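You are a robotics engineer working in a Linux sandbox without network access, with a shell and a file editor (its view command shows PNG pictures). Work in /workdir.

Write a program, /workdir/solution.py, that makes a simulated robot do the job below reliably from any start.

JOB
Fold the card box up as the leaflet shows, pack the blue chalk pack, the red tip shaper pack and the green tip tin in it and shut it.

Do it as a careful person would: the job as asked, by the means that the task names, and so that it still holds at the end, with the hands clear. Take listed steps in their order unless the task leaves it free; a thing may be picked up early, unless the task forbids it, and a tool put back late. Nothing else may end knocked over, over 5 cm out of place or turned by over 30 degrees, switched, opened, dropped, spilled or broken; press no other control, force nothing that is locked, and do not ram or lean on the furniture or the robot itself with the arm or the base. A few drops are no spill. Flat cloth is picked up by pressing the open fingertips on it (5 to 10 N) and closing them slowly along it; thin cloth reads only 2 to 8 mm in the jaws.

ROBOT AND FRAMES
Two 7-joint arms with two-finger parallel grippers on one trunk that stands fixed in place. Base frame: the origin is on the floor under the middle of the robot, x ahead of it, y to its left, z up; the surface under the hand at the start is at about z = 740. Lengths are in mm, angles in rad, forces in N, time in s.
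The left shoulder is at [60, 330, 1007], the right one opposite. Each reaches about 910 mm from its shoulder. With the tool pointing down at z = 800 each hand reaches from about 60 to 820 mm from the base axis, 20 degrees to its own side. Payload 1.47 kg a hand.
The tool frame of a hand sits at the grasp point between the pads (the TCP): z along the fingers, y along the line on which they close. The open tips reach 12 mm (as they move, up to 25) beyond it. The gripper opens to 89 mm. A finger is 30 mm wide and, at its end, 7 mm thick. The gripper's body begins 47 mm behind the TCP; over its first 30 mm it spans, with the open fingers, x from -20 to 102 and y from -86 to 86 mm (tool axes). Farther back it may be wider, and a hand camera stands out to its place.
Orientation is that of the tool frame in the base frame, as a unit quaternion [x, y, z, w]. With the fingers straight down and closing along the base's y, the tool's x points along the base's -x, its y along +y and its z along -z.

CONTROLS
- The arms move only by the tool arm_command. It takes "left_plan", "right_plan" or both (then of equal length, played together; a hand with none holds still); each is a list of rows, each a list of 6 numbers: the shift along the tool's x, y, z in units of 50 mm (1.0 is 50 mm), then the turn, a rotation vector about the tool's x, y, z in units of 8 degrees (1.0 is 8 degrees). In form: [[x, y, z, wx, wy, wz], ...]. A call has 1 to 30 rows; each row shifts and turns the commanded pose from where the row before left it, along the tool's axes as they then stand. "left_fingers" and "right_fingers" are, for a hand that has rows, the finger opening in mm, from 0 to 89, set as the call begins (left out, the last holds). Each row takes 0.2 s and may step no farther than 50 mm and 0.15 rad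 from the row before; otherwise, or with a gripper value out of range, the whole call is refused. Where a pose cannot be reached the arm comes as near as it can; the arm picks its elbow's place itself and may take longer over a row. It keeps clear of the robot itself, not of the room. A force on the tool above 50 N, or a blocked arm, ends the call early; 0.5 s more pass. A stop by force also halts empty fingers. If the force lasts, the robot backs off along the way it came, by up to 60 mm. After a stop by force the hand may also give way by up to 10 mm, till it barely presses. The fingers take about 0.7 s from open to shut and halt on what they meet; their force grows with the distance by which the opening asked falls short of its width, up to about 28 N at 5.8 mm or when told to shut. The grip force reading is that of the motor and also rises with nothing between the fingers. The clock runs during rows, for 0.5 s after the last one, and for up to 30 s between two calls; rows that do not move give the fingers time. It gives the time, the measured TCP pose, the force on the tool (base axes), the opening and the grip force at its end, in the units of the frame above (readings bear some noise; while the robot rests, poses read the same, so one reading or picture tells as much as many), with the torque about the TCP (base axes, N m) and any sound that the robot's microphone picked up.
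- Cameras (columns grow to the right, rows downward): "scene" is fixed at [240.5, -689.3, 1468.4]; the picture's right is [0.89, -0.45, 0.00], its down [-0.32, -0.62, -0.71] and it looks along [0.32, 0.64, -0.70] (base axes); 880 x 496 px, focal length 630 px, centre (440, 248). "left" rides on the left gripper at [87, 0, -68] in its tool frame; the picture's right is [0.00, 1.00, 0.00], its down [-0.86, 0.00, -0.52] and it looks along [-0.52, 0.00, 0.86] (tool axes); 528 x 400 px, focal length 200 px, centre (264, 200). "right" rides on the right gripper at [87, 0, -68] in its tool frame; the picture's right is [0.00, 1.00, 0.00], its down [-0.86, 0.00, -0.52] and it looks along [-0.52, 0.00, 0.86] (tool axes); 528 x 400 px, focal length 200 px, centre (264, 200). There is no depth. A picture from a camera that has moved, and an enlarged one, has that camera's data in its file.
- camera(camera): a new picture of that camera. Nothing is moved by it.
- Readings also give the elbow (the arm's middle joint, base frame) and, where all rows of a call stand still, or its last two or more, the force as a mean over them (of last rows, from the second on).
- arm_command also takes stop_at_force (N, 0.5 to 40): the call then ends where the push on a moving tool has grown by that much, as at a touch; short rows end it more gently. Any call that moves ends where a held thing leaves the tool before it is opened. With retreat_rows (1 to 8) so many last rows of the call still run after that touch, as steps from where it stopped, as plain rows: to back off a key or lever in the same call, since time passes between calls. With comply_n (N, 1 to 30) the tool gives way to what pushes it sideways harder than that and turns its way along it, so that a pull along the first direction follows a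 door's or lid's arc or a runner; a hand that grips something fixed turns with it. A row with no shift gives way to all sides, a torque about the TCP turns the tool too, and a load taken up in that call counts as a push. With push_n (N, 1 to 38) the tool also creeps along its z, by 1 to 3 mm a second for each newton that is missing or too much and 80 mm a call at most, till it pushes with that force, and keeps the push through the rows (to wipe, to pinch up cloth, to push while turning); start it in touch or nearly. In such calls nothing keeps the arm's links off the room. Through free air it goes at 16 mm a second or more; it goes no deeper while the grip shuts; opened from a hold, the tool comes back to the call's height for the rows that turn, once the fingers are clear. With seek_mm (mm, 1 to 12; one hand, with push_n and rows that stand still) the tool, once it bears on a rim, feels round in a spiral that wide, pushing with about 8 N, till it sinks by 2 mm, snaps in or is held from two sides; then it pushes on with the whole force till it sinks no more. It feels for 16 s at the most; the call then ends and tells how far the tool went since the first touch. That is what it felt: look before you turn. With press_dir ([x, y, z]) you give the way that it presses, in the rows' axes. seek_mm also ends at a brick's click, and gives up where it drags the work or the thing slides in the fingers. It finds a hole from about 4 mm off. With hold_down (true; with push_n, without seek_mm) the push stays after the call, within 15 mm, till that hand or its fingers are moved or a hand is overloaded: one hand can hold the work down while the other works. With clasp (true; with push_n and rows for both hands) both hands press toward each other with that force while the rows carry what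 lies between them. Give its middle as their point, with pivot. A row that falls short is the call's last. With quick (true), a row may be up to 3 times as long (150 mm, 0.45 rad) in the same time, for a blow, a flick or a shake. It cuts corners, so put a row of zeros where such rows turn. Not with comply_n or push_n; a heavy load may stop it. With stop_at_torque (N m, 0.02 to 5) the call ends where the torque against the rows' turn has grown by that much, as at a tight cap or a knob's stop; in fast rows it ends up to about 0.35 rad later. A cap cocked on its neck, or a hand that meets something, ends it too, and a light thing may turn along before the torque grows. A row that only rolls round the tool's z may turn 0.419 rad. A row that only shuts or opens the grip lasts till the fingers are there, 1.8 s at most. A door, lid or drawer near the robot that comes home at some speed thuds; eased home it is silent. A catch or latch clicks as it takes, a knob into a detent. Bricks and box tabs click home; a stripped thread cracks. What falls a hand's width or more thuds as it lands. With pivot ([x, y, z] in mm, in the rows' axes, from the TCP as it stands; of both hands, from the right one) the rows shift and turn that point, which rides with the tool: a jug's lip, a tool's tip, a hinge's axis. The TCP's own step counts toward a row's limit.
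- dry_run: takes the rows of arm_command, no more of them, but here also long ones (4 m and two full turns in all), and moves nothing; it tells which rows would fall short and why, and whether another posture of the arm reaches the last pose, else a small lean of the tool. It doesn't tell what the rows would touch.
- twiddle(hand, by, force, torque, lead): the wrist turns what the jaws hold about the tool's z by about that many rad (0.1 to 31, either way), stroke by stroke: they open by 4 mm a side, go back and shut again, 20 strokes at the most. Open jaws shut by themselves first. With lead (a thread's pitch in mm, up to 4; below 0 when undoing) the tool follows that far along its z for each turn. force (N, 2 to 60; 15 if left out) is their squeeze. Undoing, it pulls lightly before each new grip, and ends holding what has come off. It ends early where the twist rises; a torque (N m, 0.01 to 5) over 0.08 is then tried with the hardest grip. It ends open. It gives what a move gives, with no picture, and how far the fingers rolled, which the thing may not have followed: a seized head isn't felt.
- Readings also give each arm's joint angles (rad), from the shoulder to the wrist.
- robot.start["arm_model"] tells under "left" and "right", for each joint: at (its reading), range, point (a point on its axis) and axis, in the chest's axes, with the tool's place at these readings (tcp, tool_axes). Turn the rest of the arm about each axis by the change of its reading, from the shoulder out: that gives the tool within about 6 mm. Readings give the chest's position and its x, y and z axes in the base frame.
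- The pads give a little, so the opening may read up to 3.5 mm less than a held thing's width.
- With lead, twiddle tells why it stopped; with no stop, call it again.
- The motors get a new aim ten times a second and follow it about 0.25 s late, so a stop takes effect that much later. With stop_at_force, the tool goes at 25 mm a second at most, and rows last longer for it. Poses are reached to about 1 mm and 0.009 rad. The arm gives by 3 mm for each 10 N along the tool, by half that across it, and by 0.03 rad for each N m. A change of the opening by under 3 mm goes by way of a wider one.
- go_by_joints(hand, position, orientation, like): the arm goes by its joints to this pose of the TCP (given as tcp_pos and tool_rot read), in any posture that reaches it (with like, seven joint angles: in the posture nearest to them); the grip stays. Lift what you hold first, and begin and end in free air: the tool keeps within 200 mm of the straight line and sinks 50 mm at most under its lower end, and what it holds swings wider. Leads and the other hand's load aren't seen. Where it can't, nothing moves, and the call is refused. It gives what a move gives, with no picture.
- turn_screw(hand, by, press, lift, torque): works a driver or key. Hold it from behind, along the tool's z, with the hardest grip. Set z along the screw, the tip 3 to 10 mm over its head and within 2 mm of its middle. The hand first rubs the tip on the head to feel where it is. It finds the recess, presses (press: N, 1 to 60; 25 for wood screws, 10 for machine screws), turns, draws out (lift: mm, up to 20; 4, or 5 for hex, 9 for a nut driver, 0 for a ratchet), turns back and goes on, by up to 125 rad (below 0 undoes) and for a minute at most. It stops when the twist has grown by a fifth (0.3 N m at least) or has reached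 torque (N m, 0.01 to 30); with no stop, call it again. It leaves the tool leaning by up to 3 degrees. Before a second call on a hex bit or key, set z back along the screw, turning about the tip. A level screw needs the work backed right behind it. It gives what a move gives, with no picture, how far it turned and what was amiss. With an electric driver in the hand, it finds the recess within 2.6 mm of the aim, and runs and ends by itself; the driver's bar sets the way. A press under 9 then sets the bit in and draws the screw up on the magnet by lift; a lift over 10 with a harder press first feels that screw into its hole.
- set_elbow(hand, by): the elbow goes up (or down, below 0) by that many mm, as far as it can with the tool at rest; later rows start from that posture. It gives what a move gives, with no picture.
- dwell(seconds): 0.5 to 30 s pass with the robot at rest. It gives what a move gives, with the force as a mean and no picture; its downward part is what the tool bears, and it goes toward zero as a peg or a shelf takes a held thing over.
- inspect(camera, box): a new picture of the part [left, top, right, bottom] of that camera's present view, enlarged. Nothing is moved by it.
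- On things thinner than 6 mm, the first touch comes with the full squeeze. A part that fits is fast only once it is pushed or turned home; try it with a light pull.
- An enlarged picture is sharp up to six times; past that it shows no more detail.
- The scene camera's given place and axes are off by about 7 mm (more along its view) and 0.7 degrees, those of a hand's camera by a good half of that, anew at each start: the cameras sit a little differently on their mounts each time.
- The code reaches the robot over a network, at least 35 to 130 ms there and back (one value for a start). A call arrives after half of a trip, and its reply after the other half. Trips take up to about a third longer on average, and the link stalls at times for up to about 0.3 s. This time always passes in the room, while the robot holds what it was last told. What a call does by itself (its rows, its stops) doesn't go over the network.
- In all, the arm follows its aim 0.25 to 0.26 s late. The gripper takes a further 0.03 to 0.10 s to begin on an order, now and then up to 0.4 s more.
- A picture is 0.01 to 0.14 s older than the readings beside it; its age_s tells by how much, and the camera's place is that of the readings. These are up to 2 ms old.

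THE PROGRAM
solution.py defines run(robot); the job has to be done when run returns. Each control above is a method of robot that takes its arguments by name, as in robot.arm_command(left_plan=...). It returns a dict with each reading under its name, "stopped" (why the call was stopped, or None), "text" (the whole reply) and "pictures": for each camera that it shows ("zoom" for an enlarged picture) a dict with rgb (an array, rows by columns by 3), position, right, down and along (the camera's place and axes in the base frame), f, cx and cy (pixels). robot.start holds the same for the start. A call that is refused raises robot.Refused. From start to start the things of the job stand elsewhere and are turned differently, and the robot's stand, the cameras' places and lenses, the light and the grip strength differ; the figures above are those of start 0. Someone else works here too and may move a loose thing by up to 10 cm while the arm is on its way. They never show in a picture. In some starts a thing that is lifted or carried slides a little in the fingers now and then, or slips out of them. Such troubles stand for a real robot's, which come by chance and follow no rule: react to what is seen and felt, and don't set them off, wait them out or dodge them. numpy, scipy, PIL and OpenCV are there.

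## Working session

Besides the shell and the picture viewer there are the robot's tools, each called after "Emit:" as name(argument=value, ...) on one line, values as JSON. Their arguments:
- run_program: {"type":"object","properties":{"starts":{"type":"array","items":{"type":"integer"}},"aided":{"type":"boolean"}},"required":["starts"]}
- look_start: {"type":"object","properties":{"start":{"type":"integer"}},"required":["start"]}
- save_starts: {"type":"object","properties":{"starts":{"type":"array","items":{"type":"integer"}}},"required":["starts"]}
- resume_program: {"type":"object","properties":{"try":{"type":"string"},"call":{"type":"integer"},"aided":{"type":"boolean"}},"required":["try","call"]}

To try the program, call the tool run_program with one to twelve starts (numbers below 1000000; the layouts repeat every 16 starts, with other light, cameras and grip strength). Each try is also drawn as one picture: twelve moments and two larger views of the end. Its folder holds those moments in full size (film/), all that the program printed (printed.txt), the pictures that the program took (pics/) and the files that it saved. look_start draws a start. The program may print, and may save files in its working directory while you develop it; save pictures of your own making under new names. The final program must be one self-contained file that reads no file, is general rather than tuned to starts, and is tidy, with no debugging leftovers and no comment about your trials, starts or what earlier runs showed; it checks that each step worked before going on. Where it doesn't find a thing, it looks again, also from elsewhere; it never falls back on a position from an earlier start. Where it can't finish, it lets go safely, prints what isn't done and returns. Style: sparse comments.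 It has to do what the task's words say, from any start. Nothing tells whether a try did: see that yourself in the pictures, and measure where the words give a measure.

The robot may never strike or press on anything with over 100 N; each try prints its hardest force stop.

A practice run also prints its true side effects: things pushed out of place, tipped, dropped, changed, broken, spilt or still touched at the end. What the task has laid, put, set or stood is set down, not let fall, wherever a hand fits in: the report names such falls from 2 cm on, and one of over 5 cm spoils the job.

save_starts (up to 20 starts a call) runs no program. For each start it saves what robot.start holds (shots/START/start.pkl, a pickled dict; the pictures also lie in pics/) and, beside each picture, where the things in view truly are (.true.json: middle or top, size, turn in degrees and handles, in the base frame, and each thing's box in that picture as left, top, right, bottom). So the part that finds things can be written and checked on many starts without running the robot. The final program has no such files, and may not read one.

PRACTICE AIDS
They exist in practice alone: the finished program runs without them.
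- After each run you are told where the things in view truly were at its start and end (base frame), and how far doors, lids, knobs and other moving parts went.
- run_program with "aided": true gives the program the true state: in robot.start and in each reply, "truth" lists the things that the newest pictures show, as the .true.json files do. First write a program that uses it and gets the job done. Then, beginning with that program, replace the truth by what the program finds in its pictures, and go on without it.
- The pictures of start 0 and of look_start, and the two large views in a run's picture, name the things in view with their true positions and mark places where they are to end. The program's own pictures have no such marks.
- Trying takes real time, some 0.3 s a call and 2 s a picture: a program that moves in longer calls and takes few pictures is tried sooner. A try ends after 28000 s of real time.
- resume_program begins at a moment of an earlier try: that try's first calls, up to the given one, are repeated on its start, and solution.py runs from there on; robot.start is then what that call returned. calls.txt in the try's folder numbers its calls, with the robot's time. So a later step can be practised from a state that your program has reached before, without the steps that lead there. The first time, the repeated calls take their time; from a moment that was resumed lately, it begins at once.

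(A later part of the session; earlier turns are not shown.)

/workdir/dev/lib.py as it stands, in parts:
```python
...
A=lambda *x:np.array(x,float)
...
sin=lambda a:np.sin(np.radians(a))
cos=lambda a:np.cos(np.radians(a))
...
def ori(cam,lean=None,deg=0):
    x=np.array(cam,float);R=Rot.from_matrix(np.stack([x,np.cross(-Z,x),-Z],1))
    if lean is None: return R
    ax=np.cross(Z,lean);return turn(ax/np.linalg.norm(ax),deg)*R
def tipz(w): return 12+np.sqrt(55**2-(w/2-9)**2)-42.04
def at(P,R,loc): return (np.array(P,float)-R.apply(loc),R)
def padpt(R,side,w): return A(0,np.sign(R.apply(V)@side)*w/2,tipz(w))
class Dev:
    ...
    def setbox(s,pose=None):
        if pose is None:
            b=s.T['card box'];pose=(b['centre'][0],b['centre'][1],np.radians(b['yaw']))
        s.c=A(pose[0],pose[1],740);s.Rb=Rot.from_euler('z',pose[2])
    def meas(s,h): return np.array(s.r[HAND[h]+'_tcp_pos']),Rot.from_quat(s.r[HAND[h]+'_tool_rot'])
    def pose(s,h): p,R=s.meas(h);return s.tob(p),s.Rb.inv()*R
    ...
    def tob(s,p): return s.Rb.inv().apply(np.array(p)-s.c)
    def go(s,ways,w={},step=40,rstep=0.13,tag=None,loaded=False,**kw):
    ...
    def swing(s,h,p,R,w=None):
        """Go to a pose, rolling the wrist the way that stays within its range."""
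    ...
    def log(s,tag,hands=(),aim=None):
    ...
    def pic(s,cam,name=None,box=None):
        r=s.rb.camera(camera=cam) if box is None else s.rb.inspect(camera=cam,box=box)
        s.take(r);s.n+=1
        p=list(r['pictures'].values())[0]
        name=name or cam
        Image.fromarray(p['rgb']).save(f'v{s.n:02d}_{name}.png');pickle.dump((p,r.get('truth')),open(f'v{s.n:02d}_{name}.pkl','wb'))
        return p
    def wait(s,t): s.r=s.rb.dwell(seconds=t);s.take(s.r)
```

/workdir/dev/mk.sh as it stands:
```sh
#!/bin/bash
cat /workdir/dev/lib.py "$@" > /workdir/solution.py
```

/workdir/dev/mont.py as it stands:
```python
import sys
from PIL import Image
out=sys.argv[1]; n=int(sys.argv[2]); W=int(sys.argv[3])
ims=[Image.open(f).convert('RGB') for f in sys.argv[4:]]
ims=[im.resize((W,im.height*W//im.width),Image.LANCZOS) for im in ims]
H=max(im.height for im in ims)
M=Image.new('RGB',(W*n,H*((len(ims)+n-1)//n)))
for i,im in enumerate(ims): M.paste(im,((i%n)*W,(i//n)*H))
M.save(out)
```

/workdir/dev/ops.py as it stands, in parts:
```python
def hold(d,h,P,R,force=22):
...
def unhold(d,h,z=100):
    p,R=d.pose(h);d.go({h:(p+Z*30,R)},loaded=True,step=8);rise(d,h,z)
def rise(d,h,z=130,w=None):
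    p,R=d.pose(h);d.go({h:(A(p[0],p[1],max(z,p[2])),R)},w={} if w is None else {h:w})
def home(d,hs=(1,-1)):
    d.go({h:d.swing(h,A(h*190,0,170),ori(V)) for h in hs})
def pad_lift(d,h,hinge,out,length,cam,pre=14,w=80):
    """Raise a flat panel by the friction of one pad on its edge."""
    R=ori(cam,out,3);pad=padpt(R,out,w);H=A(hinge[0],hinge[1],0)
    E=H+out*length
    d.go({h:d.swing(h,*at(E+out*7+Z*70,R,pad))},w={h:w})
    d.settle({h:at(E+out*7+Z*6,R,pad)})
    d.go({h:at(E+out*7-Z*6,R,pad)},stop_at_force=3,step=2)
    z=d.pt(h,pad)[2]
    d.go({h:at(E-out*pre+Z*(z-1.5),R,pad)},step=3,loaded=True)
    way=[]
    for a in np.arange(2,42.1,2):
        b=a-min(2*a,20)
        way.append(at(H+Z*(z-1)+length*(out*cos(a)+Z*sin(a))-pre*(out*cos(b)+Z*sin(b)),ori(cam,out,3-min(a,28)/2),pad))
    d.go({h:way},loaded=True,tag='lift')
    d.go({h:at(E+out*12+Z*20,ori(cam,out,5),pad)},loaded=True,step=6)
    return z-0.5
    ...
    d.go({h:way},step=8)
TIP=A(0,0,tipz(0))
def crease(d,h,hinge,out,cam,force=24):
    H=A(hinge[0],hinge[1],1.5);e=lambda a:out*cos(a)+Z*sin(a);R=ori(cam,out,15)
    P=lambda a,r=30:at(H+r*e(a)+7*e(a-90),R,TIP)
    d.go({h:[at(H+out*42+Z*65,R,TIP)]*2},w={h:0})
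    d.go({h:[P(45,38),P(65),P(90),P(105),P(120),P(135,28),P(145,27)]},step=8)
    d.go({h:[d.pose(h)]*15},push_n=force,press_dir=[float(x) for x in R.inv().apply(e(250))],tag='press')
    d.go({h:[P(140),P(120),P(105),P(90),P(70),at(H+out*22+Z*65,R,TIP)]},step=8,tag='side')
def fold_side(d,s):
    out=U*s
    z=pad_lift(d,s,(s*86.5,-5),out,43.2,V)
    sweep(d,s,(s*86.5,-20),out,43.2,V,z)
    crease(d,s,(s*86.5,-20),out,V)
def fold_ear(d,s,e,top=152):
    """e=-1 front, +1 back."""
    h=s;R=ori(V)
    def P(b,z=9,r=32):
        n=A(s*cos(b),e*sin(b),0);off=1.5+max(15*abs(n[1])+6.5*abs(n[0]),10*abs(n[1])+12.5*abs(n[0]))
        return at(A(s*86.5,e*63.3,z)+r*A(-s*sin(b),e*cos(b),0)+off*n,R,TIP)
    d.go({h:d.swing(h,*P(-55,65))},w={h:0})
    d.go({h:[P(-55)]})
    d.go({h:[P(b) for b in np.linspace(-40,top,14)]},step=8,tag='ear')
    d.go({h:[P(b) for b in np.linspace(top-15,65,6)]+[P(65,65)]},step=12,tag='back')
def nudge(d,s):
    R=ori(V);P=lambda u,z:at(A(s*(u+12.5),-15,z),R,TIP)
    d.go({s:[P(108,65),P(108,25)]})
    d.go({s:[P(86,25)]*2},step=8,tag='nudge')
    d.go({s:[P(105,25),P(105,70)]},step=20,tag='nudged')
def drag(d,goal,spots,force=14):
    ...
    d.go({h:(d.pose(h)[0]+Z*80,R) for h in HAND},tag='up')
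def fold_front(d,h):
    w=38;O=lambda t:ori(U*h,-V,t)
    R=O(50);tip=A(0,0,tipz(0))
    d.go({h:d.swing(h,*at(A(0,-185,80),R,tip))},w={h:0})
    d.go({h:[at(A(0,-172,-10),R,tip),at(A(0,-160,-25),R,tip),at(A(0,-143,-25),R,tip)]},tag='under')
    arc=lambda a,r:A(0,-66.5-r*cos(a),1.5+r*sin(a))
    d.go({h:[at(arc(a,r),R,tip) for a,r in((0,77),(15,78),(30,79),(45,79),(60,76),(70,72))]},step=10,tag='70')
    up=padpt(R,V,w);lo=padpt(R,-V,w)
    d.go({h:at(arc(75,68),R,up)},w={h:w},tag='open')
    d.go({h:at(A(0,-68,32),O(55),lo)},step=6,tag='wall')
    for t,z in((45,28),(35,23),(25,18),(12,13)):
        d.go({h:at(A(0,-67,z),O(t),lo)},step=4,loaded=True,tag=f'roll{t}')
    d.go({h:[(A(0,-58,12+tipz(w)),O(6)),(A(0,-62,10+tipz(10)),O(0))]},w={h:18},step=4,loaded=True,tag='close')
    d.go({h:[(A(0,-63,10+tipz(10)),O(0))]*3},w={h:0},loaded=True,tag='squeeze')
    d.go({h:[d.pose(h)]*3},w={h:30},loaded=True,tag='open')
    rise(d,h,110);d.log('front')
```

Emit:
run_program(starts=[11], aided=true)

```text
start 11: the program ran to its end; ended at 187 s after 91 calls; force stops 0; side effects: none; picture: runs/020_start11/film.png
truly, at the start (base frame, mm): card box middle [529.0, 9.0, 741.0], turned -78.0 degrees; blue chalk pack middle [512.0, 270.0, 752.0], turned -150.0 degrees; card box inside top [530.0, 9.0, 743.0], turned -78.0 degrees; red tip shaper pack middle [631.0, 245.0, 750.0], turned -20.0 degrees; green tip tin middle [673.0, -188.0, 749.0], turned 111.0 degrees; card box left side middle [507.0, 114.0, 741.0], turned to 0.0 degrees (shut 90.0, open 0.0); card box left front ear middle [418.0, 96.0, 741.0], turned to -0.0 degrees (shut 90.0, open 0.0); card box left back ear middle [592.0, 132.0, 741.0], turned to 0.0 degrees (shut 90.0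, open 0.0); card box right front ear middle [462.0, -116.0, 741.0], turned to -0.0 degrees (shut 90.0, open 0.0); card box right side middle [551.0, -97.0, 741.0], turned to 0.0 degrees (shut 90.0, open 0.0); card box inner wall middle [394.0, -20.0, 741.0], turned to 0.0 degrees (shut 90.0, open 0.0); card box wall top middle [418.0, -15.0, 741.0], turned to -0.0 degrees (shut 90.0, open 0.0); card box front wall middle [442.0, -10.0, 741.0], turned to -0.0 degrees (shut 90.0, open 0.0); card box left lid wing middle [679.0, 140.0, 741.0], turned to 0.0 degrees (shut 90.0, open 0.0); card box back wall middle [615.0, 27.0, 741.0], turned to -0.0 degrees (shut 90.0, open 0.0); card box right back ear middle [637.0, -79.0, 741.0], turned to 0.0 degrees (shut 90.0, open 0.0)
truly, at the end (base frame, mm): card box middle [458.0, 4.0, 741.0], turned -88.0 degrees; blue chalk pack middle [512.0, 270.0, 752.0], turned -150.0 degrees; card box inside top [460.0, 4.0, 743.0], turned -88.0 degrees; red tip shaper pack middle [631.0, 245.0, 750.0], turned -20.0 degrees; green tip tin middle [673.0, -188.0, 749.0], turned 111.0 degrees; card box right front ear middle [396.0, -61.0, 767.0], turned to 87.0 degrees (shut 90.0, open 0.0); card box inner wall middle [351.0, 1.0, 800.0], turned to 1.2 degrees (shut 90.0, open 0.0); card box wall top middle [365.0, 1.0, 779.0], turned to 2.1 degrees (shut 90.0, open 0.0); card box right side middle [461.0, -86.0, 763.0], turned to 80.2 degrees (shut 90.0, open 0.0); card box front wall middle [379.0, 2.0, 759.0], turned to 54.0 degrees (shut 90.0, open 0.0); card box right back ear middle [545.0, -96.0, 760.0], turned to -32.5 degrees (shut 90.0, open 0.0); card box left side middle [455.0, 112.0, 742.0], turned to 0.3 degrees (shut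 90.0, open 0.0); card box left back ear middle [543.0, 115.0, 742.0], turned to 0.3 degrees (shut 90.0, open 0.0); card box back wall middle [547.0, 7.0, 742.0], turned to 0.0 degrees (shut 90.0, open 0.0); card box left front ear middle [365.0, 109.0, 742.0], turned to -0.0 degrees (shut 90.0, open 0.0); card box left lid wing middle [629.0, 107.0, 742.0], turned to 0.0 degrees (shut 90.0, open 0.0)
truly, parts that move: card box left side turns from 90 (shut) to 0 (open) degrees: 0 at the start, -0.1 to 0.4 on the way, 0.3 at the end; card box left front ear turns from 90 (shut) to 0 (open) degrees: -0 at the start, -0 to -0 on the way, -0 at the end; card box left back ear turns from 90 (shut) to 0 (open) degrees: 0 at the start, 0 to 0.3 on the way, 0.3 at the end; card box right front ear turns from 90 (shut) to 0 (open) degrees: -0 at the start, -70.9 to 149.5 on the way, 87 at the end; card box right side turns from 90 (shut) to 0 (open) degrees: 0 at the start, 0 to 158.9 on the way, 80.2 at the end; card box inner wall turns from 90 (shut) to 0 (open) degrees: 0 at the start, 0 to 9.8 on the way, 1.2 at the end; card box wall top turns from 90 (shut) to 0 (open) degrees: -0 at the start, -0 to 14.6 on the way, 2.1 at the end; card box front wall turns from 90 (shut) to 0 (open) degrees: -0 at the start, -0.1 to 97.9 on the way, 54 at the end
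-0) w0 | RS=82 RFE=144 RBE=-33 b(1,1,1,-89,t0)
150s back: R(66,-94,90) F(-1,0,0) w0 | RS=80 RFE=73 RBE=-32 b(1,1,1,-89,t0)
154s nudge: R(101,-15,48) F(7,-0,4) w0 | RS=92 RFE=73 RBE=-32 b(1,1,1,-89,t0)
155s nudged: R(114,-16,94) F(-1,-0,1) w0 E4/0 | RS=84 RFE=73 RBE=-32 b(1,1,1,-89,t0)
162s under: R(1,-162,-8) F(0,-1,-0) w0 | RS=84 RFE=73 FW=2 b(0,0,1,-89,t0)
167s 70: R(-0,-109,86) F(-0,-1,1) w0 | RS=80 RFE=85 FW=70 WT=7 IW=6 b(1,1,1,-88,t0)
168s open: R(1,-116,68) F(0,-1,-0) w38 | RS=80 RFE=86 FW=75 WT=6 IW=5 b(1,1,1,-88,t0)
170s wall: R(-0,-80,62) F(1,-5,5) w39 E3/0 | RS=80 RFE=148 FW=98 WT=14 IW=10 b(1,1,1,-88,t0)
171s roll45: R(-0,-80,62) F(2,-4,4) w39 E10/10 [right hand out of reach, approached as far as the arm can: row 1 (row 1: the arm would meet the robot's body; short by 3.0 mm and 0.087 rad)] | RS=80 RFE=148 FW=98 WT=14 IW=10 b(1,1,1,-88,t0)
172s roll35: R(-0,-80,62) F(1,-4,5) w39 E17/20 [right hand out of reach, approached as far as the arm can: row 1 (row 1: the arm would meet the robot's body; short by 3.0 mm and 0.087 rad)] | RS=80 RFE=148 FW=98 WT=14 IW=10 b(1,1,1,-88,t0)
173s roll25: R(-0,-79,62) F(0,-6,4) w39 E24/30 [right hand out of reach, approached as far as the arm can: row 1 (row 1: the arm would meet the robot's body; short by 4.0 mm and 0.087 rad)] | RS=80 RFE=149 FW=98 WT=14 IW=10 b(1,1,1,-88,t0)
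174s roll12: R(-0,-79,62) F(1,-5,5) w39 E34/43 [right hand out of reach, approached as far as the arm can: row 1 (row 1: the arm would meet the robot's body; short by 4.0 mm and 0.07 rad)] | RS=80 RFE=149 FW=98 WT=14 IW=10 b(1,1,1,-88,t0)
175s close: R(-0,-80,65) F(0,-4,9) w18 E35/55 [right hand out of reach, approached as far as the arm can: row 1 (row 1: the arm would meet the robot's body; short by 3.0 mm and 0.052 rad)] | RS=80 RFE=150 FW=98 WT=15 IW=10 b(1,1,1,-88,t0)
176s squeeze: R(-1,-80,63) F(0,-5,6) w0 E33/55 | RS=80 RFE=149 FW=98 WT=8 IW=2 b(1,1,1,-88,t0)
178s open: R(-1,-95,61) F(-0,-1,0) w30 E15/26 [right hand out of reach, approached as far as the arm can: row 5 (row 5: the arm would meet the robot's body; short by 4.0 mm and 0.122 rad)] | RS=80 RFE=89 FW=87 WT=4 IW=2 b(1,1,1,-88,t0)
178s front: | RS=80 RFE=88 FW=83 WT=4 IW=2 b(1,1,1,-88,t0)
181s None: R(68,-62,131) F(-2,-0,-1) w30 E142/76 [right hand out of reach, approached as far as the arm can: row 7 (row 7: the arm would meet the robot's body; short by 6.0 mm and 0.052 rad)] | RS=80 RFE=87 FW=55 WT=2 b(1,2,1,-88,t0)
187s end: | RS=80 RFE=87 FW=54 WT=2 b(-1,-2,1,-88,t0)
```

```bash
cd /workdir; head -24 runs/020_start11/printed.txt | cut -c1-260; grep -n camera runs/020_start11/calls.txt; ls runs/020_start11/film
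```

```text
12s press: R(110,90,27) F(-0,-5,14) w0 E7/0 L(-109,89,27) F(-2,-6,14) w0 E4/0 |  b(1,1,2,-78,t0)
15s drag: R(107,-17,27) F(1,6,14) w0 E5/1 L(-107,28,27) F(-1,5,15) w0 E6/1 |  b(-12,-76,1,-88,t0)
16s up: R(107,-23,96) F(-1,0,-0) w0 E13/1 L(-107,22,97) F(1,0,0) w0 E12/1 |  b(-13,-80,2,-88,t0)
18s dragged: |  b(0,0,2,-88,t0)
39s lift: R(74,-4,32) F(14,-2,6) w83 E11/1 | RS=37 b(-3,2,1,-90,t0)
59s press: R(68,-19,35) F(2,-5,17) w0 E13/1 | RS=159 RFE=-70 RBE=-70 b(-2,3,1,-90,t0)
62s side: R(114,-21,82) F(-1,-0,0) w0 E8/1 | RS=84 RFE=-33 RBE=-33 b(-2,3,1,-90,t0)
86s lift: L(-84,-5,21) F(1,1,1) w80 E23/8 STOP row 7 (left hand): the held thing left the tool; the comman | RS=84 RFE=-33 RBE=-33 b(2,3,1,-89,t0)
104s press: L(-66,-20,26) F(-10,-9,22) w0 E21/0 | RS=84 RBE=-33 b(1,4,1,-89,t0)
108s side: L(-113,-22,82) F(1,-0,-0) w0 E9/0 | RS=84 RFE=-33 RBE=-33 b(1,4,1,-88,t0)
116s ear: L(-58,-44,34) F(0,-0,-0) w0 | RS=84 RBE=-33 b(1,4,1,-88,t0)
119s back: L(-66,-95,90) F(0,1,-0) w0 | RS=84 RBE=-33 b(1,4,1,-88,t0)
122s nudge: L(-98,-15,51) F(1,0,-0) w0 | RS=84 RFE=-32 RBE=-33 b(1,4,1,-88,t0)
124s nudged: L(-118,-15,93) F(-1,-0,-0) w0 | RS=84 RFE=-32 RBE=-33 b(1,4,1,-88,t0)
148s ear: R(56,-43,33) F(-1,-0,-0) w0 | RS=82 RFE=144 RBE=-33 b(1,1,1,-89,t0)
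150s back: R(66,-94,90) F(-1,0,0) w0 | RS=80 RFE=73 RBE=-32 b(1,1,1,-89,t0)
154s nudge: R(101,-15,48) F(7,-0,4) w0 | RS=92 RFE=73 RBE=-32 b(1,1,1,-89,t0)
155s nudged: R(114,-16,94) F(-1,-0,1) w0 E4/0 | RS=84 RFE=73 RBE=-32 b(1,1,1,-89,t0)
162s under: R(1,-162,-8) F(0,-1,-0) w0 | RS=84 RFE=73 FW=2 b(0,0,1,-89,t0)
167s 70: R(-0,-109,86) F(-0,-1,1) w0 | RS=80 RFE=85 FW=70 WT=7 IW=6 b(1,1,1,-88,t0)
168s open: R(1,-116,68) F(0,-1,-0) w38 | RS=80 RFE=86 FW=75 WT=6 IW=5 b(1,1,1,-88,t0)
170s wall: R(-0,-80,62) F(1,-5,5) w39 E3/0 | RS=80 RFE=148 FW=98 WT=14 IW=10 b(1,1,1,-88,t0)
171s roll45: R(-0,-80,62) F(2,-4,4) w39 E10/10 [right hand out of reach, approached as far as the arm can: row 1 (row 1: the arm would meet the robot's body; short by 3.0 mm and 0.087 rad)] | RS=80 RFE=148 FW=98 WT=14 IW=10 b(1,1,1,-88,t0)
172s roll35: R(-0,-80,62) F(1,-4,5) w39 E17/20 [right hand out of reach, approached as far as the arm can: row 1 (row 1: the arm would meet the robot's body; short by 3.0 mm and 0.087 rad)] | RS=80 RFE=148 FW=98 WT=14 IW=10 b(1,1,1,-88,t0)
2:2 6.5 s camera
71:71 155.0 s camera
72:72 155.3 s camera
86:86 178.6 s camera
91:91 186.7 s camera
00_0s.png
01_12s.png
02_25s.png
03_50s.png
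04_66s.png
05_82s.png
06_96s.png
07_117s.png
08_133s.png
09_155s.png
10_176s.png
11_187s.png
```

View /workdir/runs/020_start11/film.png

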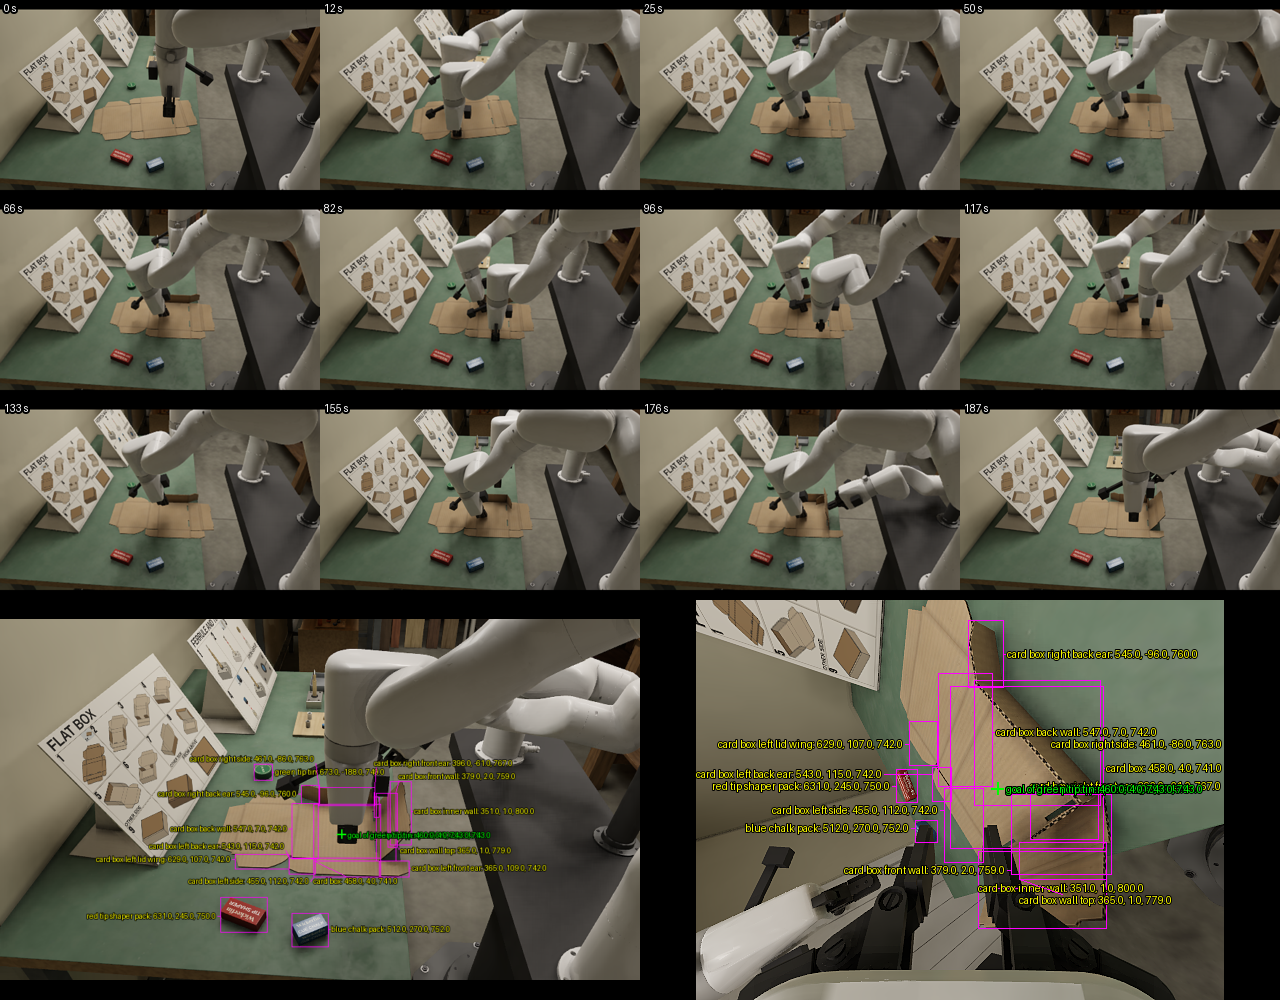

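```bash
cd /workdir; python3 dev/mont.py view/m.png 2 800 runs/020_start11/film/10_176s.png runs/020_start11/film/05_82s.png; python3 - <<'E'
import pickle,numpy as np
np.set_printoptions(precision=3,suppress=True)
st=pickle.load(open('/workdir/shots/11/start.pkl','rb'))
print(st.keys())
for k,v in st['arm_model']['right'].items(): print(k,v)
E
sed -n 28,42p runs/020_start11/calls.txt | tr '\n' ';'
```

```text
dict_keys(['stopped', 'text', 'time_s', 'left_tcp_pos', 'left_tool_rot', 'left_ft_force', 'left_wrist_torque', 'left_grip_width', 'left_grasp_force', 'left_joint angles', 'left_elbow', 'right_tcp_pos', 'right_tool_rot', 'right_ft_force', 'right_wrist_torque', 'right_grip_width', 'right_grasp_force', 'right_joint angles', 'right_elbow', 'chest position', 'chest axes', 'pictures', 'arm_model'])
at [1.49819, -0.40073, -0.89553, 2.0347, -0.31678, 1.37427, -2.43369]
range [[-3.05433, 3.05433], [-2.02458, 2.05949], [-3.05433, 3.05433], [-0.05236, 3.15905], [-3.05433, 3.05433], [-1.65806, 3.10669], [-3.05433, 3.05433]]
point [[60.0, -330.0, 0.0], [60.0, -330.0, 0.0], [51.7, -444.0, 269.8], [94.8, -416.8, 282.6], [376.8, -207.7, 288.5], [376.8, -207.7, 288.5], [434.8, -158.4, 191.6]]
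axis [[0.0, 0.0, 1.0], [-0.9974, 0.0725, 0.0], [-0.0283, -0.389, 0.9208], [-0.5713, 0.7622, 0.3045], [0.7462, 0.6368, -0.1939], [-0.6493, 0.7605, -0.0012], [0.0018, -0.0001, -1.0]]
slides [False, False, False, False, False, False, False]
tcp [435.1, -158.4, 41.8]
tool_axes [[-1.0, 0.0012, -0.0018], [0.0012, 1.0, -0.0001], [0.0018, -0.0001, -1.0]]
28 63.7 s arm_command;29 65.9 s arm_command;30 67.1 s arm_command;31 68.7 s arm_command;32 71.2 s arm_command;33 73.0 s arm_command;34 74.5 s arm_command;35 76.7 s arm_command;36 78.1 s arm_command;37 79.1 s arm_command;38 79.9 s arm_command;39 81.8 s arm_command;40 84.3 s arm_command;41 86.3 s arm_command;42 87.9 s arm_command;
```

View /workdir/view/m.png

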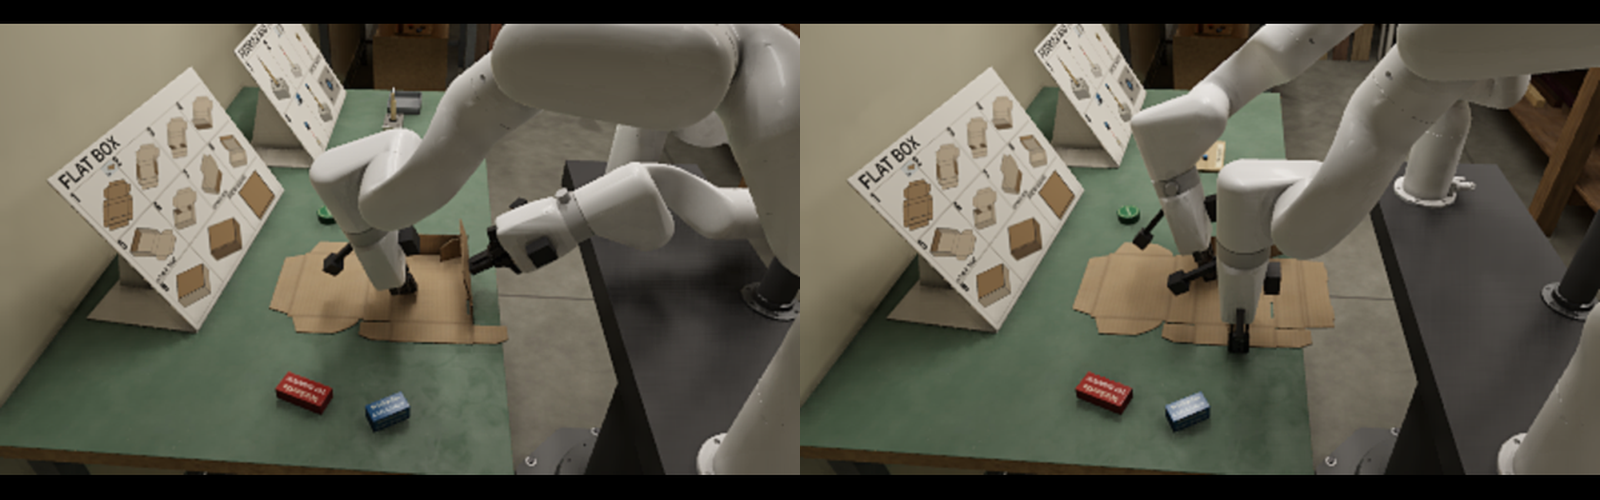

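```bash
cd /workdir
python3 - <<'E'
s=open('/workdir/dev/ops.py').read()
a=s.index('def pad_lift(');b=s.index('def fold_ear')
new='''TIP=A(0,0,tipz(0))
def scoop(d,h,hinge,out,length,cam,top,tilt=30,w=80):
    """Get the pad under a panel that overhangs the table and fold it up."""
    H=A(hinge[0],hinge[1],1.5);R=ori(cam,out,tilt);pad=padpt(R,out,w)
    e=lambda a:out*cos(a)+Z*sin(a);up=90-tilt
    d.go({h:d.swing(h,*at(H+out*(length+10)+Z*65,R,pad))},w={h:w})
    d.go({h:[at(H+out*(length+10)-Z*2,R,pad),at(H+out*(length+1)-Z*16,R,pad)]},step=15,tag='under')
    way=[at(H+(length-4)*e(a)+1.5*e(a-90)-14*e(up),R,pad) for a in np.arange(-3,up+1,6)]
    way+=[at(H+(length-14)*e(a)+1.5*e(a-90),R,pad) for a in np.linspace(up+8,top,5)]
    d.go({h:way},step=8,tag='scoop')
    return lambda:d.go({h:[at(H+r*e(a),R,pad) for a,r in((top*0.75,length-8),(top/2,length-3),(top/2-10,length+8),(top/2,length+40))]},step=12,tag='left')
def crease(d,h,hinge,out,cam,force=22):
    H=A(hinge[0],hinge[1],1.5);e=lambda a:out*cos(a)+Z*sin(a);R=ori(cam,out,15)
    P=lambda a,r=30:at(H+r*e(a)+7*e(a-90),R,TIP)
    d.go({h:[at(H+out*45+Z*65,R,TIP)]*2},w={h:0})
    d.go({h:[P(40,42),P(65),P(90),P(105),P(120),P(135,28),P(145,27)]},step=8)
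    for k in range(2): d.go({h:[d.pose(h)]*30},push_n=force,press_dir=[float(x) for x in R.inv().apply(e(250))],tag='press')
    p,_=d.pose(h);d.go({h:(p+e(60)*22,R)},loaded=True,step=6)
    d.go({h:[P(120),P(105),P(90),P(70),at(H+out*22+Z*65,R,TIP)]},step=8,tag='side')
def fold_side(d,s,edge):
    out=U*s
    scoop(d,s,(s*86.5,d.tob((edge,d.c[1]-s*130,740))[1]-22),out,43.2,V,120)()
    crease(d,s,(s*86.5,-15),out,V)
'''
s=s[:a]+new+s[b:]
s=s.replace("""np.linspace(-40,top,14)]},step=8,tag='ear')""","""np.linspace(-40,top,14)]},step=8)
    d.wait(6);d.log('ear',[h])""")
a=s.index('def fold_front')
s=s[:a]+'''def find_edge(d,h,guess):
    R=d.Rb.inv()*ori(U);P=lambda x,z:at(d.tob((x,-h*175,740+z)),R,TIP)
    d.go({h:d.swing(h,*P(guess-40,60))},w={h:0});d.go({h:P(guess-40,-10)})
    d.go({h:P(guess+20,-10)},stop_at_force=3,step=3)
    x=d.meas(h)[0][0]+15
    d.go({h:[P(x-30,-10),P(x-30,70)]});print('edge',x);return x
def fold_front(d,h):
    w=45;O=lambda t:ori(U*h,-V,t)
    back=scoop(d,h,(0,-66.5),-V,89.5,U*h,88)
    d.wait(3);back();print(d.r['right_joint angles'],d.r['right_elbow'])
    R=O(35);up=padpt(R,V,w);lo=padpt(R,-V,w)
    d.go({h:at(A(0,-150,90),R,up)},w={h:w})
    arc=lambda a,r:A(0,-66.5-r*cos(a),1.5+r*sin(a))
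    top=lambda a,r:A(0,-66.5+r*sin(a),44.7+r*cos(a))
    d.go({h:[at(A(0,-148,50),R,up)]+[at(arc(a,r)-V*9,R,up) for a,r in((45,79),(60,79),(75,79),(90,79))]},step=8,tag='90')
    d.go({h:[at(top(a,36)+7*A(0,-cos(a),sin(a)),R,up) for a in(15,30,45)]},step=5,tag='45',loaded=True)
    d.go({h:at(A(0,-68,31),R,lo)},step=5,tag='wall',loaded=True)
    w=36;lo=padpt(R,-V,w)
    for t,z in((33,26),(28,19),(18,14),(8,12)):
        d.go({h:at(A(0,-67.5,z),O(t),lo)},w={h:w},step=4,loaded=True,tag=f'roll{t}')
    d.go({h:[(A(0,-58,12+tipz(w)),O(4)),(A(0,-62,10+tipz(10)),O(0))]},w={h:18},step=4,loaded=True,tag='close')
    d.go({h:[(A(0,-63,10+tipz(10)),O(0))]*5},w={h:0},loaded=True,tag='squeeze')
    d.go({h:[d.pose(h)]*3},w={h:30},loaded=True,tag='open')
    rise(d,h,80);d.log('front')
def shove(d,h,dx):
    p,R=d.pose(h);d.go({h:(p+d.Rb.inv().apply(U*dx),R)},loaded=True,step=12,tag='shove')
'''
open('/workdir/dev/ops.py','w').write(s)
E
cat > dev/e6.py <<'E'
def grip(d,h,P=(20,38),lean=(0.5,0.85),deg=24):
    d.setbox();hold(d,h,(h*P[0],P[1]),ori(V,A(h*lean[0],lean[1],0),deg),32)
def swap(d,h):
    home(d,[-h]);unhold(d,h);home(d,[h])
def run(robot):
    d=Dev(robot);d.setbox()
    home(d)
    edge=find_edge(d,1,350);home(d,[1])
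    drag(d,(edge+42,10,-91),{1:(108,88),-1:(-108,88)})
    d.setbox();home(d);d.log('dragged');d.pic('scene')
    grip(d,-1);fold_side(d,1,edge);swap(d,-1)
    grip(d,1);fold_side(d,-1,edge);fold_ear(d,-1,-1);nudge(d,-1);swap(d,1)
    grip(d,-1);fold_ear(d,1,-1);nudge(d,1);d.pic('scene')
    shove(d,-1,70);unhold(d,-1);grip(d,-1)
    d.pic('scene');d.pic('left');d.setbox();d.show=('LS','RS','LFE','RFE','FW','WT','IW')
    fold_front(d,1)
    d.pic('right')
    swap(d,-1);d.log('end')
    d.pic('scene')
E
dev/mk.sh dev/ops.py dev/e6.py
```

```text
(no output)
```

Emit:
run_program(starts=[11], aided=true)

```text
start 11: the program ran to its end; ended at 237 s after 102 calls; force stops 0; side effects: none; picture: runs/021_start11/film.png
truly, at the start (base frame, mm): card box middle [529.0, 9.0, 741.0], turned -78.0 degrees; blue chalk pack middle [512.0, 270.0, 752.0], turned -150.0 degrees; card box inside top [530.0, 9.0, 743.0], turned -78.0 degrees; red tip shaper pack middle [631.0, 245.0, 750.0], turned -20.0 degrees; green tip tin middle [673.0, -188.0, 749.0], turned 111.0 degrees; card box left side middle [507.0, 114.0, 741.0], turned to 0.0 degrees (shut 90.0, open 0.0); card box left front ear middle [418.0, 96.0, 741.0], turned to -0.0 degrees (shut 90.0, open 0.0); card box left back ear middle [592.0, 132.0, 741.0], turned to 0.0 degrees (shut 90.0, open 0.0); card box right front ear middle [462.0, -116.0, 741.0], turned to -0.0 degrees (shut 90.0, open 0.0); card box right side middle [551.0, -97.0, 741.0], turned to 0.0 degrees (shut 90.0, open 0.0); card box inner wall middle [394.0, -20.0, 741.0], turned to 0.0 degrees (shut 90.0, open 0.0); card box wall top middle [418.0, -15.0, 741.0], turned to -0.0 degrees (shut 90.0, open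 0.0); card box front wall middle [442.0, -10.0, 741.0], turned to -0.0 degrees (shut 90.0, open 0.0); card box left lid wing middle [679.0, 140.0, 741.0], turned to 0.0 degrees (shut 90.0, open 0.0); card box back wall middle [615.0, 27.0, 741.0], turned to -0.0 degrees (shut 90.0, open 0.0); card box right back ear middle [637.0, -79.0, 741.0], turned to 0.0 degrees (shut 90.0, open 0.0)
truly, at the end (base frame, mm): card box middle [480.0, 4.0, 741.0], turned -91.0 degrees; blue chalk pack middle [512.0, 270.0, 752.0], turned -150.0 degrees; card box inside top [482.0, 4.0, 743.0], turned -91.0 degrees; red tip shaper pack middle [631.0, 245.0, 750.0], turned -20.0 degrees; green tip tin middle [673.0, -188.0, 749.0], turned 111.0 degrees; card box left side middle [481.0, 91.0, 763.0], turned to 90.1 degrees (shut 90.0, open 0.0); card box right side middle [479.0, -82.0, 763.0], turned to 90.1 degrees (shut 90.0, open 0.0); card box left back ear middle [562.0, 107.0, 763.0], turned to -44.7 degrees (shut 90.0, open 0.0); card box right back ear middle [559.0, -101.0, 763.0], turned to -44.6 degrees (shut 90.0, open 0.0); card box right front ear middle [414.0, -54.0, 763.0], turned to 87.2 degrees (shut 90.0, open 0.0); card box left front ear middle [416.0, 64.0, 763.0], turned to 87.2 degrees (shut 90.0, open 0.0); card box inner wall middle [404.0, 5.0, 796.0], turned to 31.9 degrees (shut 90.0, open 0.0); card box wall top middle [387.0, 5.0, 778.0], turned to 55.2 degrees (shut 90.0, open 0.0); card box left lid wing middle [655.0, 100.0, 742.0], turned to 0.0 degrees (shut 90.0, open 0.0); card box front wall middle [400.0, 5.0, 758.0], turned to 51.2 degrees (shut 90.0, open 0.0); card box right lid wing middle [652.0, -96.0, 742.0], turned to 0.0 degrees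 (shut 90.0, open 0.0)
truly, parts that move: card box left side turns from 90 (shut) to 0 (open) degrees: 0 at the start, -0.1 to 160.8 on the way, 90.1 at the end; card box left front ear turns from 90 (shut) to 0 (open) degrees: -0 at the start, -78.9 to 147.1 on the way, 87.2 at the end; card box left back ear turns from 90 (shut) to 0 (open) degrees: 0 at the start, -78.9 to 1.3 on the way, -44.7 at the end; card box right front ear turns from 90 (shut) to 0 (open) degrees: -0 at the start, -78.9 to 146.1 on the way, 87.2 at the end; card box right side turns from 90 (shut) to 0 (open) degrees: 0 at the start, 0 to 160.8 on the way, 90.1 at the end; card box inner wall turns from 90 (shut) to 0 (open) degrees: 0 at the start, -0.1 to 63.1 on the way, 31.9 at the end; card box wall top turns from 90 (shut) to 0 (open) degrees: -0 at the start, -0.1 to 98.4 on the way, 55.2 at the end; card box front wall turns from 90 (shut) to 0 (open) degrees: -0 at the start, -1.4 to 90.6 on the way, 51.2 at the end
5 b(-2,3,1,-89,t0)
168s ear: R(56,-44,33) F(-1,-0,-0) w0 | LS=92 RS=89 LFE=86 RFE=145 LBE=-45 RBE=-45 b(1,2,1,-89,t0)
171s back: R(66,-93,90) F(-0,-0,0) w0 | LS=92 RS=88 LFE=86 RFE=85 LBE=-45 RBE=-45 b(1,2,1,-89,t0)
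174s nudge: R(101,-15,48) F(3,-1,2) w0 | LS=92 RS=92 LFE=86 RFE=85 LBE=-45 RBE=-45 b(1,3,1,-89,t0)
176s nudged: R(114,-15,95) F(-0,-1,-1) w0 E3/0 | LS=92 RS=92 LFE=86 RFE=85 LBE=-45 RBE=-45 b(1,3,1,-89,t0)
178s shove: L(-19,118,30) F(-2,-13,33) w0 E4/1 | LS=92 RS=92 LFE=85 RFE=84 LBE=-45 RBE=-45 b(4,67,1,-92,t0)
196s under: R(0,-130,19) F(-0,1,0) w80 | LS=92 RS=92 LFE=85 RFE=84 b(1,1,1,-92,t0)
202s scoop: R(-1,-44,111) F(0,-2,-2) w80 | LS=90 RS=89 LFE=89 RFE=89 FW=80 WT=7 IW=6 b(1,2,1,-91,t0)
209s left: R(-0,-132,124) F(0,0,0) w80 | LS=90 RS=89 LFE=86 RFE=86 FW=43 b(1,2,1,-92,t0)
[-0.483, -0.503, 1.531, 2.548, 0.087, 0.379, 2.635] [-37.2, -217.3, 1265.5]
214s 90: R(0,-106,88) F(1,-2,-0) w45 | LS=90 RS=89 LFE=89 RFE=89 FW=84 WT=4 IW=3 b(1,3,1,-92,t0)
216s 45: R(-1,-78,84) F(-1,-3,3) w45 | LS=90 RS=89 LFE=90 RFE=90 FW=91 WT=20 IW=13 b(1,3,1,-92,t0)
218s wall: R(-1,-63,66) F(0,-2,3) w45 E3/1 | LS=90 RS=89 LFE=90 RFE=90 FW=91 WT=54 IW=13 b(1,3,1,-92,t0)
219s roll33: R(-1,-64,61) F(0,0,3) w37 E5/1 STOP row 2 (right hand): the held thing left the tool; the comma | LS=90 RS=89 LFE=90 RFE=89 FW=88 WT=73 IW=9 b(2,3,1,-91,t0)
221s roll28: R(-1,-63,52) F(-0,0,4) w36 | LS=90 RS=90 LFE=90 RFE=90 FW=90 WT=96 IW=8 b(2,3,1,-91,t0)
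222s roll18: R(-1,-58,46) F(0,0,6) w36 E3/0 | LS=90 RS=90 LFE=90 RFE=90 FW=90 WT=98 IW=24 b(2,3,1,-91,t0)
223s roll8: R(-1,-52,40) F(-0,1,3) w36 | LS=90 RS=90 LFE=90 RFE=90 FW=91 WT=98 IW=35 b(2,3,1,-91,t0)
225s close: R(-1,-55,40) F(1,9,6) w21 E9/1 | LS=90 RS=90 LFE=90 RFE=90 FW=88 WT=97 IW=60 b(2,3,1,-92,t0)
227s squeeze: R(-1,-56,40) F(-1,10,4) w21 E9/1 | LS=90 RS=90 LFE=90 RFE=90 FW=88 WT=95 IW=63 b(2,3,1,-92,t0)
228s open: R(-1,-55,41) F(0,3,2) w30 | LS=90 RS=90 LFE=90 RFE=90 FW=88 WT=96 IW=53 b(2,3,1,-92,t0)
229s None: R(-2,-56,61) F(1,2,1) w30 E19/0 [right hand out of reach, approached as far as the arm can: row 1 (row 1: the arm would meet the other arm; short by 18.0 mm and 0.0 rad)] | LS=90 RS=90 LFE=89 RFE=89 FW=82 WT=80 IW=44 b(2,3,1,-92,t0)
229s front: [right hand out of reach, approached as far as the arm can: row 1 (row 1: the arm would meet the other arm; short by 18.0 mm and 0.0 rad)] | LS=90 RS=90 LFE=89 RFE=89 FW=82 WT=80 IW=44 b(2,3,1,-92,t0)
237s end: | LS=90 RS=90 LFE=87 RFE=87 FW=51 WT=55 IW=32 b(1,1,1,-91,t0)
```

```bash
cd /workdir; d=$(ls -d runs/* | tail -1); head -26 $d/printed.txt | cut -c1-230; grep camera $d/calls.txt | tr '\n' ';'
```

```text
edge 348.0
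23s press: R(110,91,27) F(3,-5,14) w0 E3/0 L(-108,89,27) F(-4,-6,15) w0 E5/0 |  b(0,0,2,-78,t0)
27s drag: R(97,-65,27) F(2,6,13) w0 E6/1 L(-114,-18,27) F(-1,6,14) w0 E7/1 |  b(-23,-123,1,-90,t0)
29s up: R(95,-69,99) F(0,0,1) w0 E9/1 L(-116,-23,98) F(0,0,-0) w0 E10/1 |  b(-24,-126,2,-90,t0)
30s dragged: |  b(0,0,2,-90,t0)
42s under: R(103,-78,20) F(-0,0,0) w80 |  b(1,1,1,-90,t0)
46s scoop: R(48,-77,62) F(3,-2,2) w80 | RS=114 RFE=3 b(0,1,1,-90,t0)
48s left: R(100,-78,105) F(-0,0,0) w80 | RS=56 b(0,1,1,-90,t0)
60s press: R(66,-15,36) F(6,-5,20) w0 E15/0 | RS=161 RFE=-78 RBE=-78 b(0,2,1,-90,t0)
67s press: R(66,-15,36) F(6,-4,20) w0 | RS=161 RFE=-79 RBE=-79 b(0,2,1,-90,t0)
72s side: R(114,-15,89) F(-0,0,-1) w0 | RS=82 RFE=-45 RBE=-45 b(0,2,1,-90,t0)
88s under: L(-103,-82,20) F(-1,-0,-1) w80 | RS=82 RBE=-45 b(-1,0,1,-90,t0)
92s scoop: L(-48,-81,60) F(-5,-1,-0) w81 | LS=114 RS=84 LFE=6 RBE=-45 b(-1,1,1,-89,t0)
94s left: L(-99,-80,108) F(-0,-0,-0) w80 | LS=57 RS=84 RFE=-45 RBE=-45 b(-1,1,1,-89,t0)
106s press: L(-68,-13,35) F(-5,-7,21) w0 E14/0 | LS=161 RS=84 LFE=-78 LBE=-78 RBE=-45 b(-1,2,1,-89,t0)
113s press: L(-68,-13,35) F(-7,-4,20) w0 | LS=161 RS=84 LFE=-79 LBE=-79 RBE=-45 b(-1,2,1,-89,t0)
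118s side: L(-115,-15,90) F(1,0,1) w0 | LS=82 RS=84 LFE=-45 RFE=-45 LBE=-45 RBE=-45 b(-1,2,1,-89,t0)
132s ear: L(-57,-43,33) F(1,0,1) w0 | LS=88 RS=84 LFE=146 LBE=-45 RBE=-45 b(-2,3,1,-89,t0)
135s back: L(-64,-93,90) F(0,-0,1) w0 | LS=87 RS=84 LFE=86 LBE=-45 RBE=-45 b(-2,3,1,-89,t0)
138s nudge: L(-102,-16,49) F(-7,0,1) w0 E3/0 | LS=92 RS=84 LFE=86 RFE=-45 LBE=-45 RBE=-45 b(-2,3,1,-89,t0)
140s nudged: L(-115,-14,95) F(1,1,-0) w0 | LS=92 RS=84 LFE=86 RFE=-45 LBE=-45 RBE=-45 b(-2,3,1,-89,t0)
168s ear: R(56,-44,33) F(-1,-0,-0) w0 | LS=92 RS=89 LFE=86 RFE=145 LBE=-45 RBE=-45 b(1,2,1,-89,t0)
171s back: R(66,-93,90) F(-0,-0,0) w0 | LS=92 RS=88 LFE=86 RFE=85 LBE=-45 RBE=-45 b(1,2,1,-89,t0)
174s nudge: R(101,-15,48) F(3,-1,2) w0 | LS=92 RS=92 LFE=86 RFE=85 LBE=-45 RBE=-45 b(1,3,1,-89,t0)
176s nudged: R(114,-15,95) F(-0,-1,-1) w0 E3/0 | LS=92 RS=92 LFE=86 RFE=85 LBE=-45 RBE=-45 b(1,3,1,-89,t0)
178s shove: L(-19,118,30) F(-2,-13,33) w0 E4/1 | LS=92 RS=92 LFE=85 RFE=84 LBE=-45 RBE=-45 b(4,67,1,-92,t0)
13 30.1 s camera;70 175.8 s camera;78 187.2 s camera;79 187.6 s camera;97 228.7 s camera;102 237.2 s camera;
```

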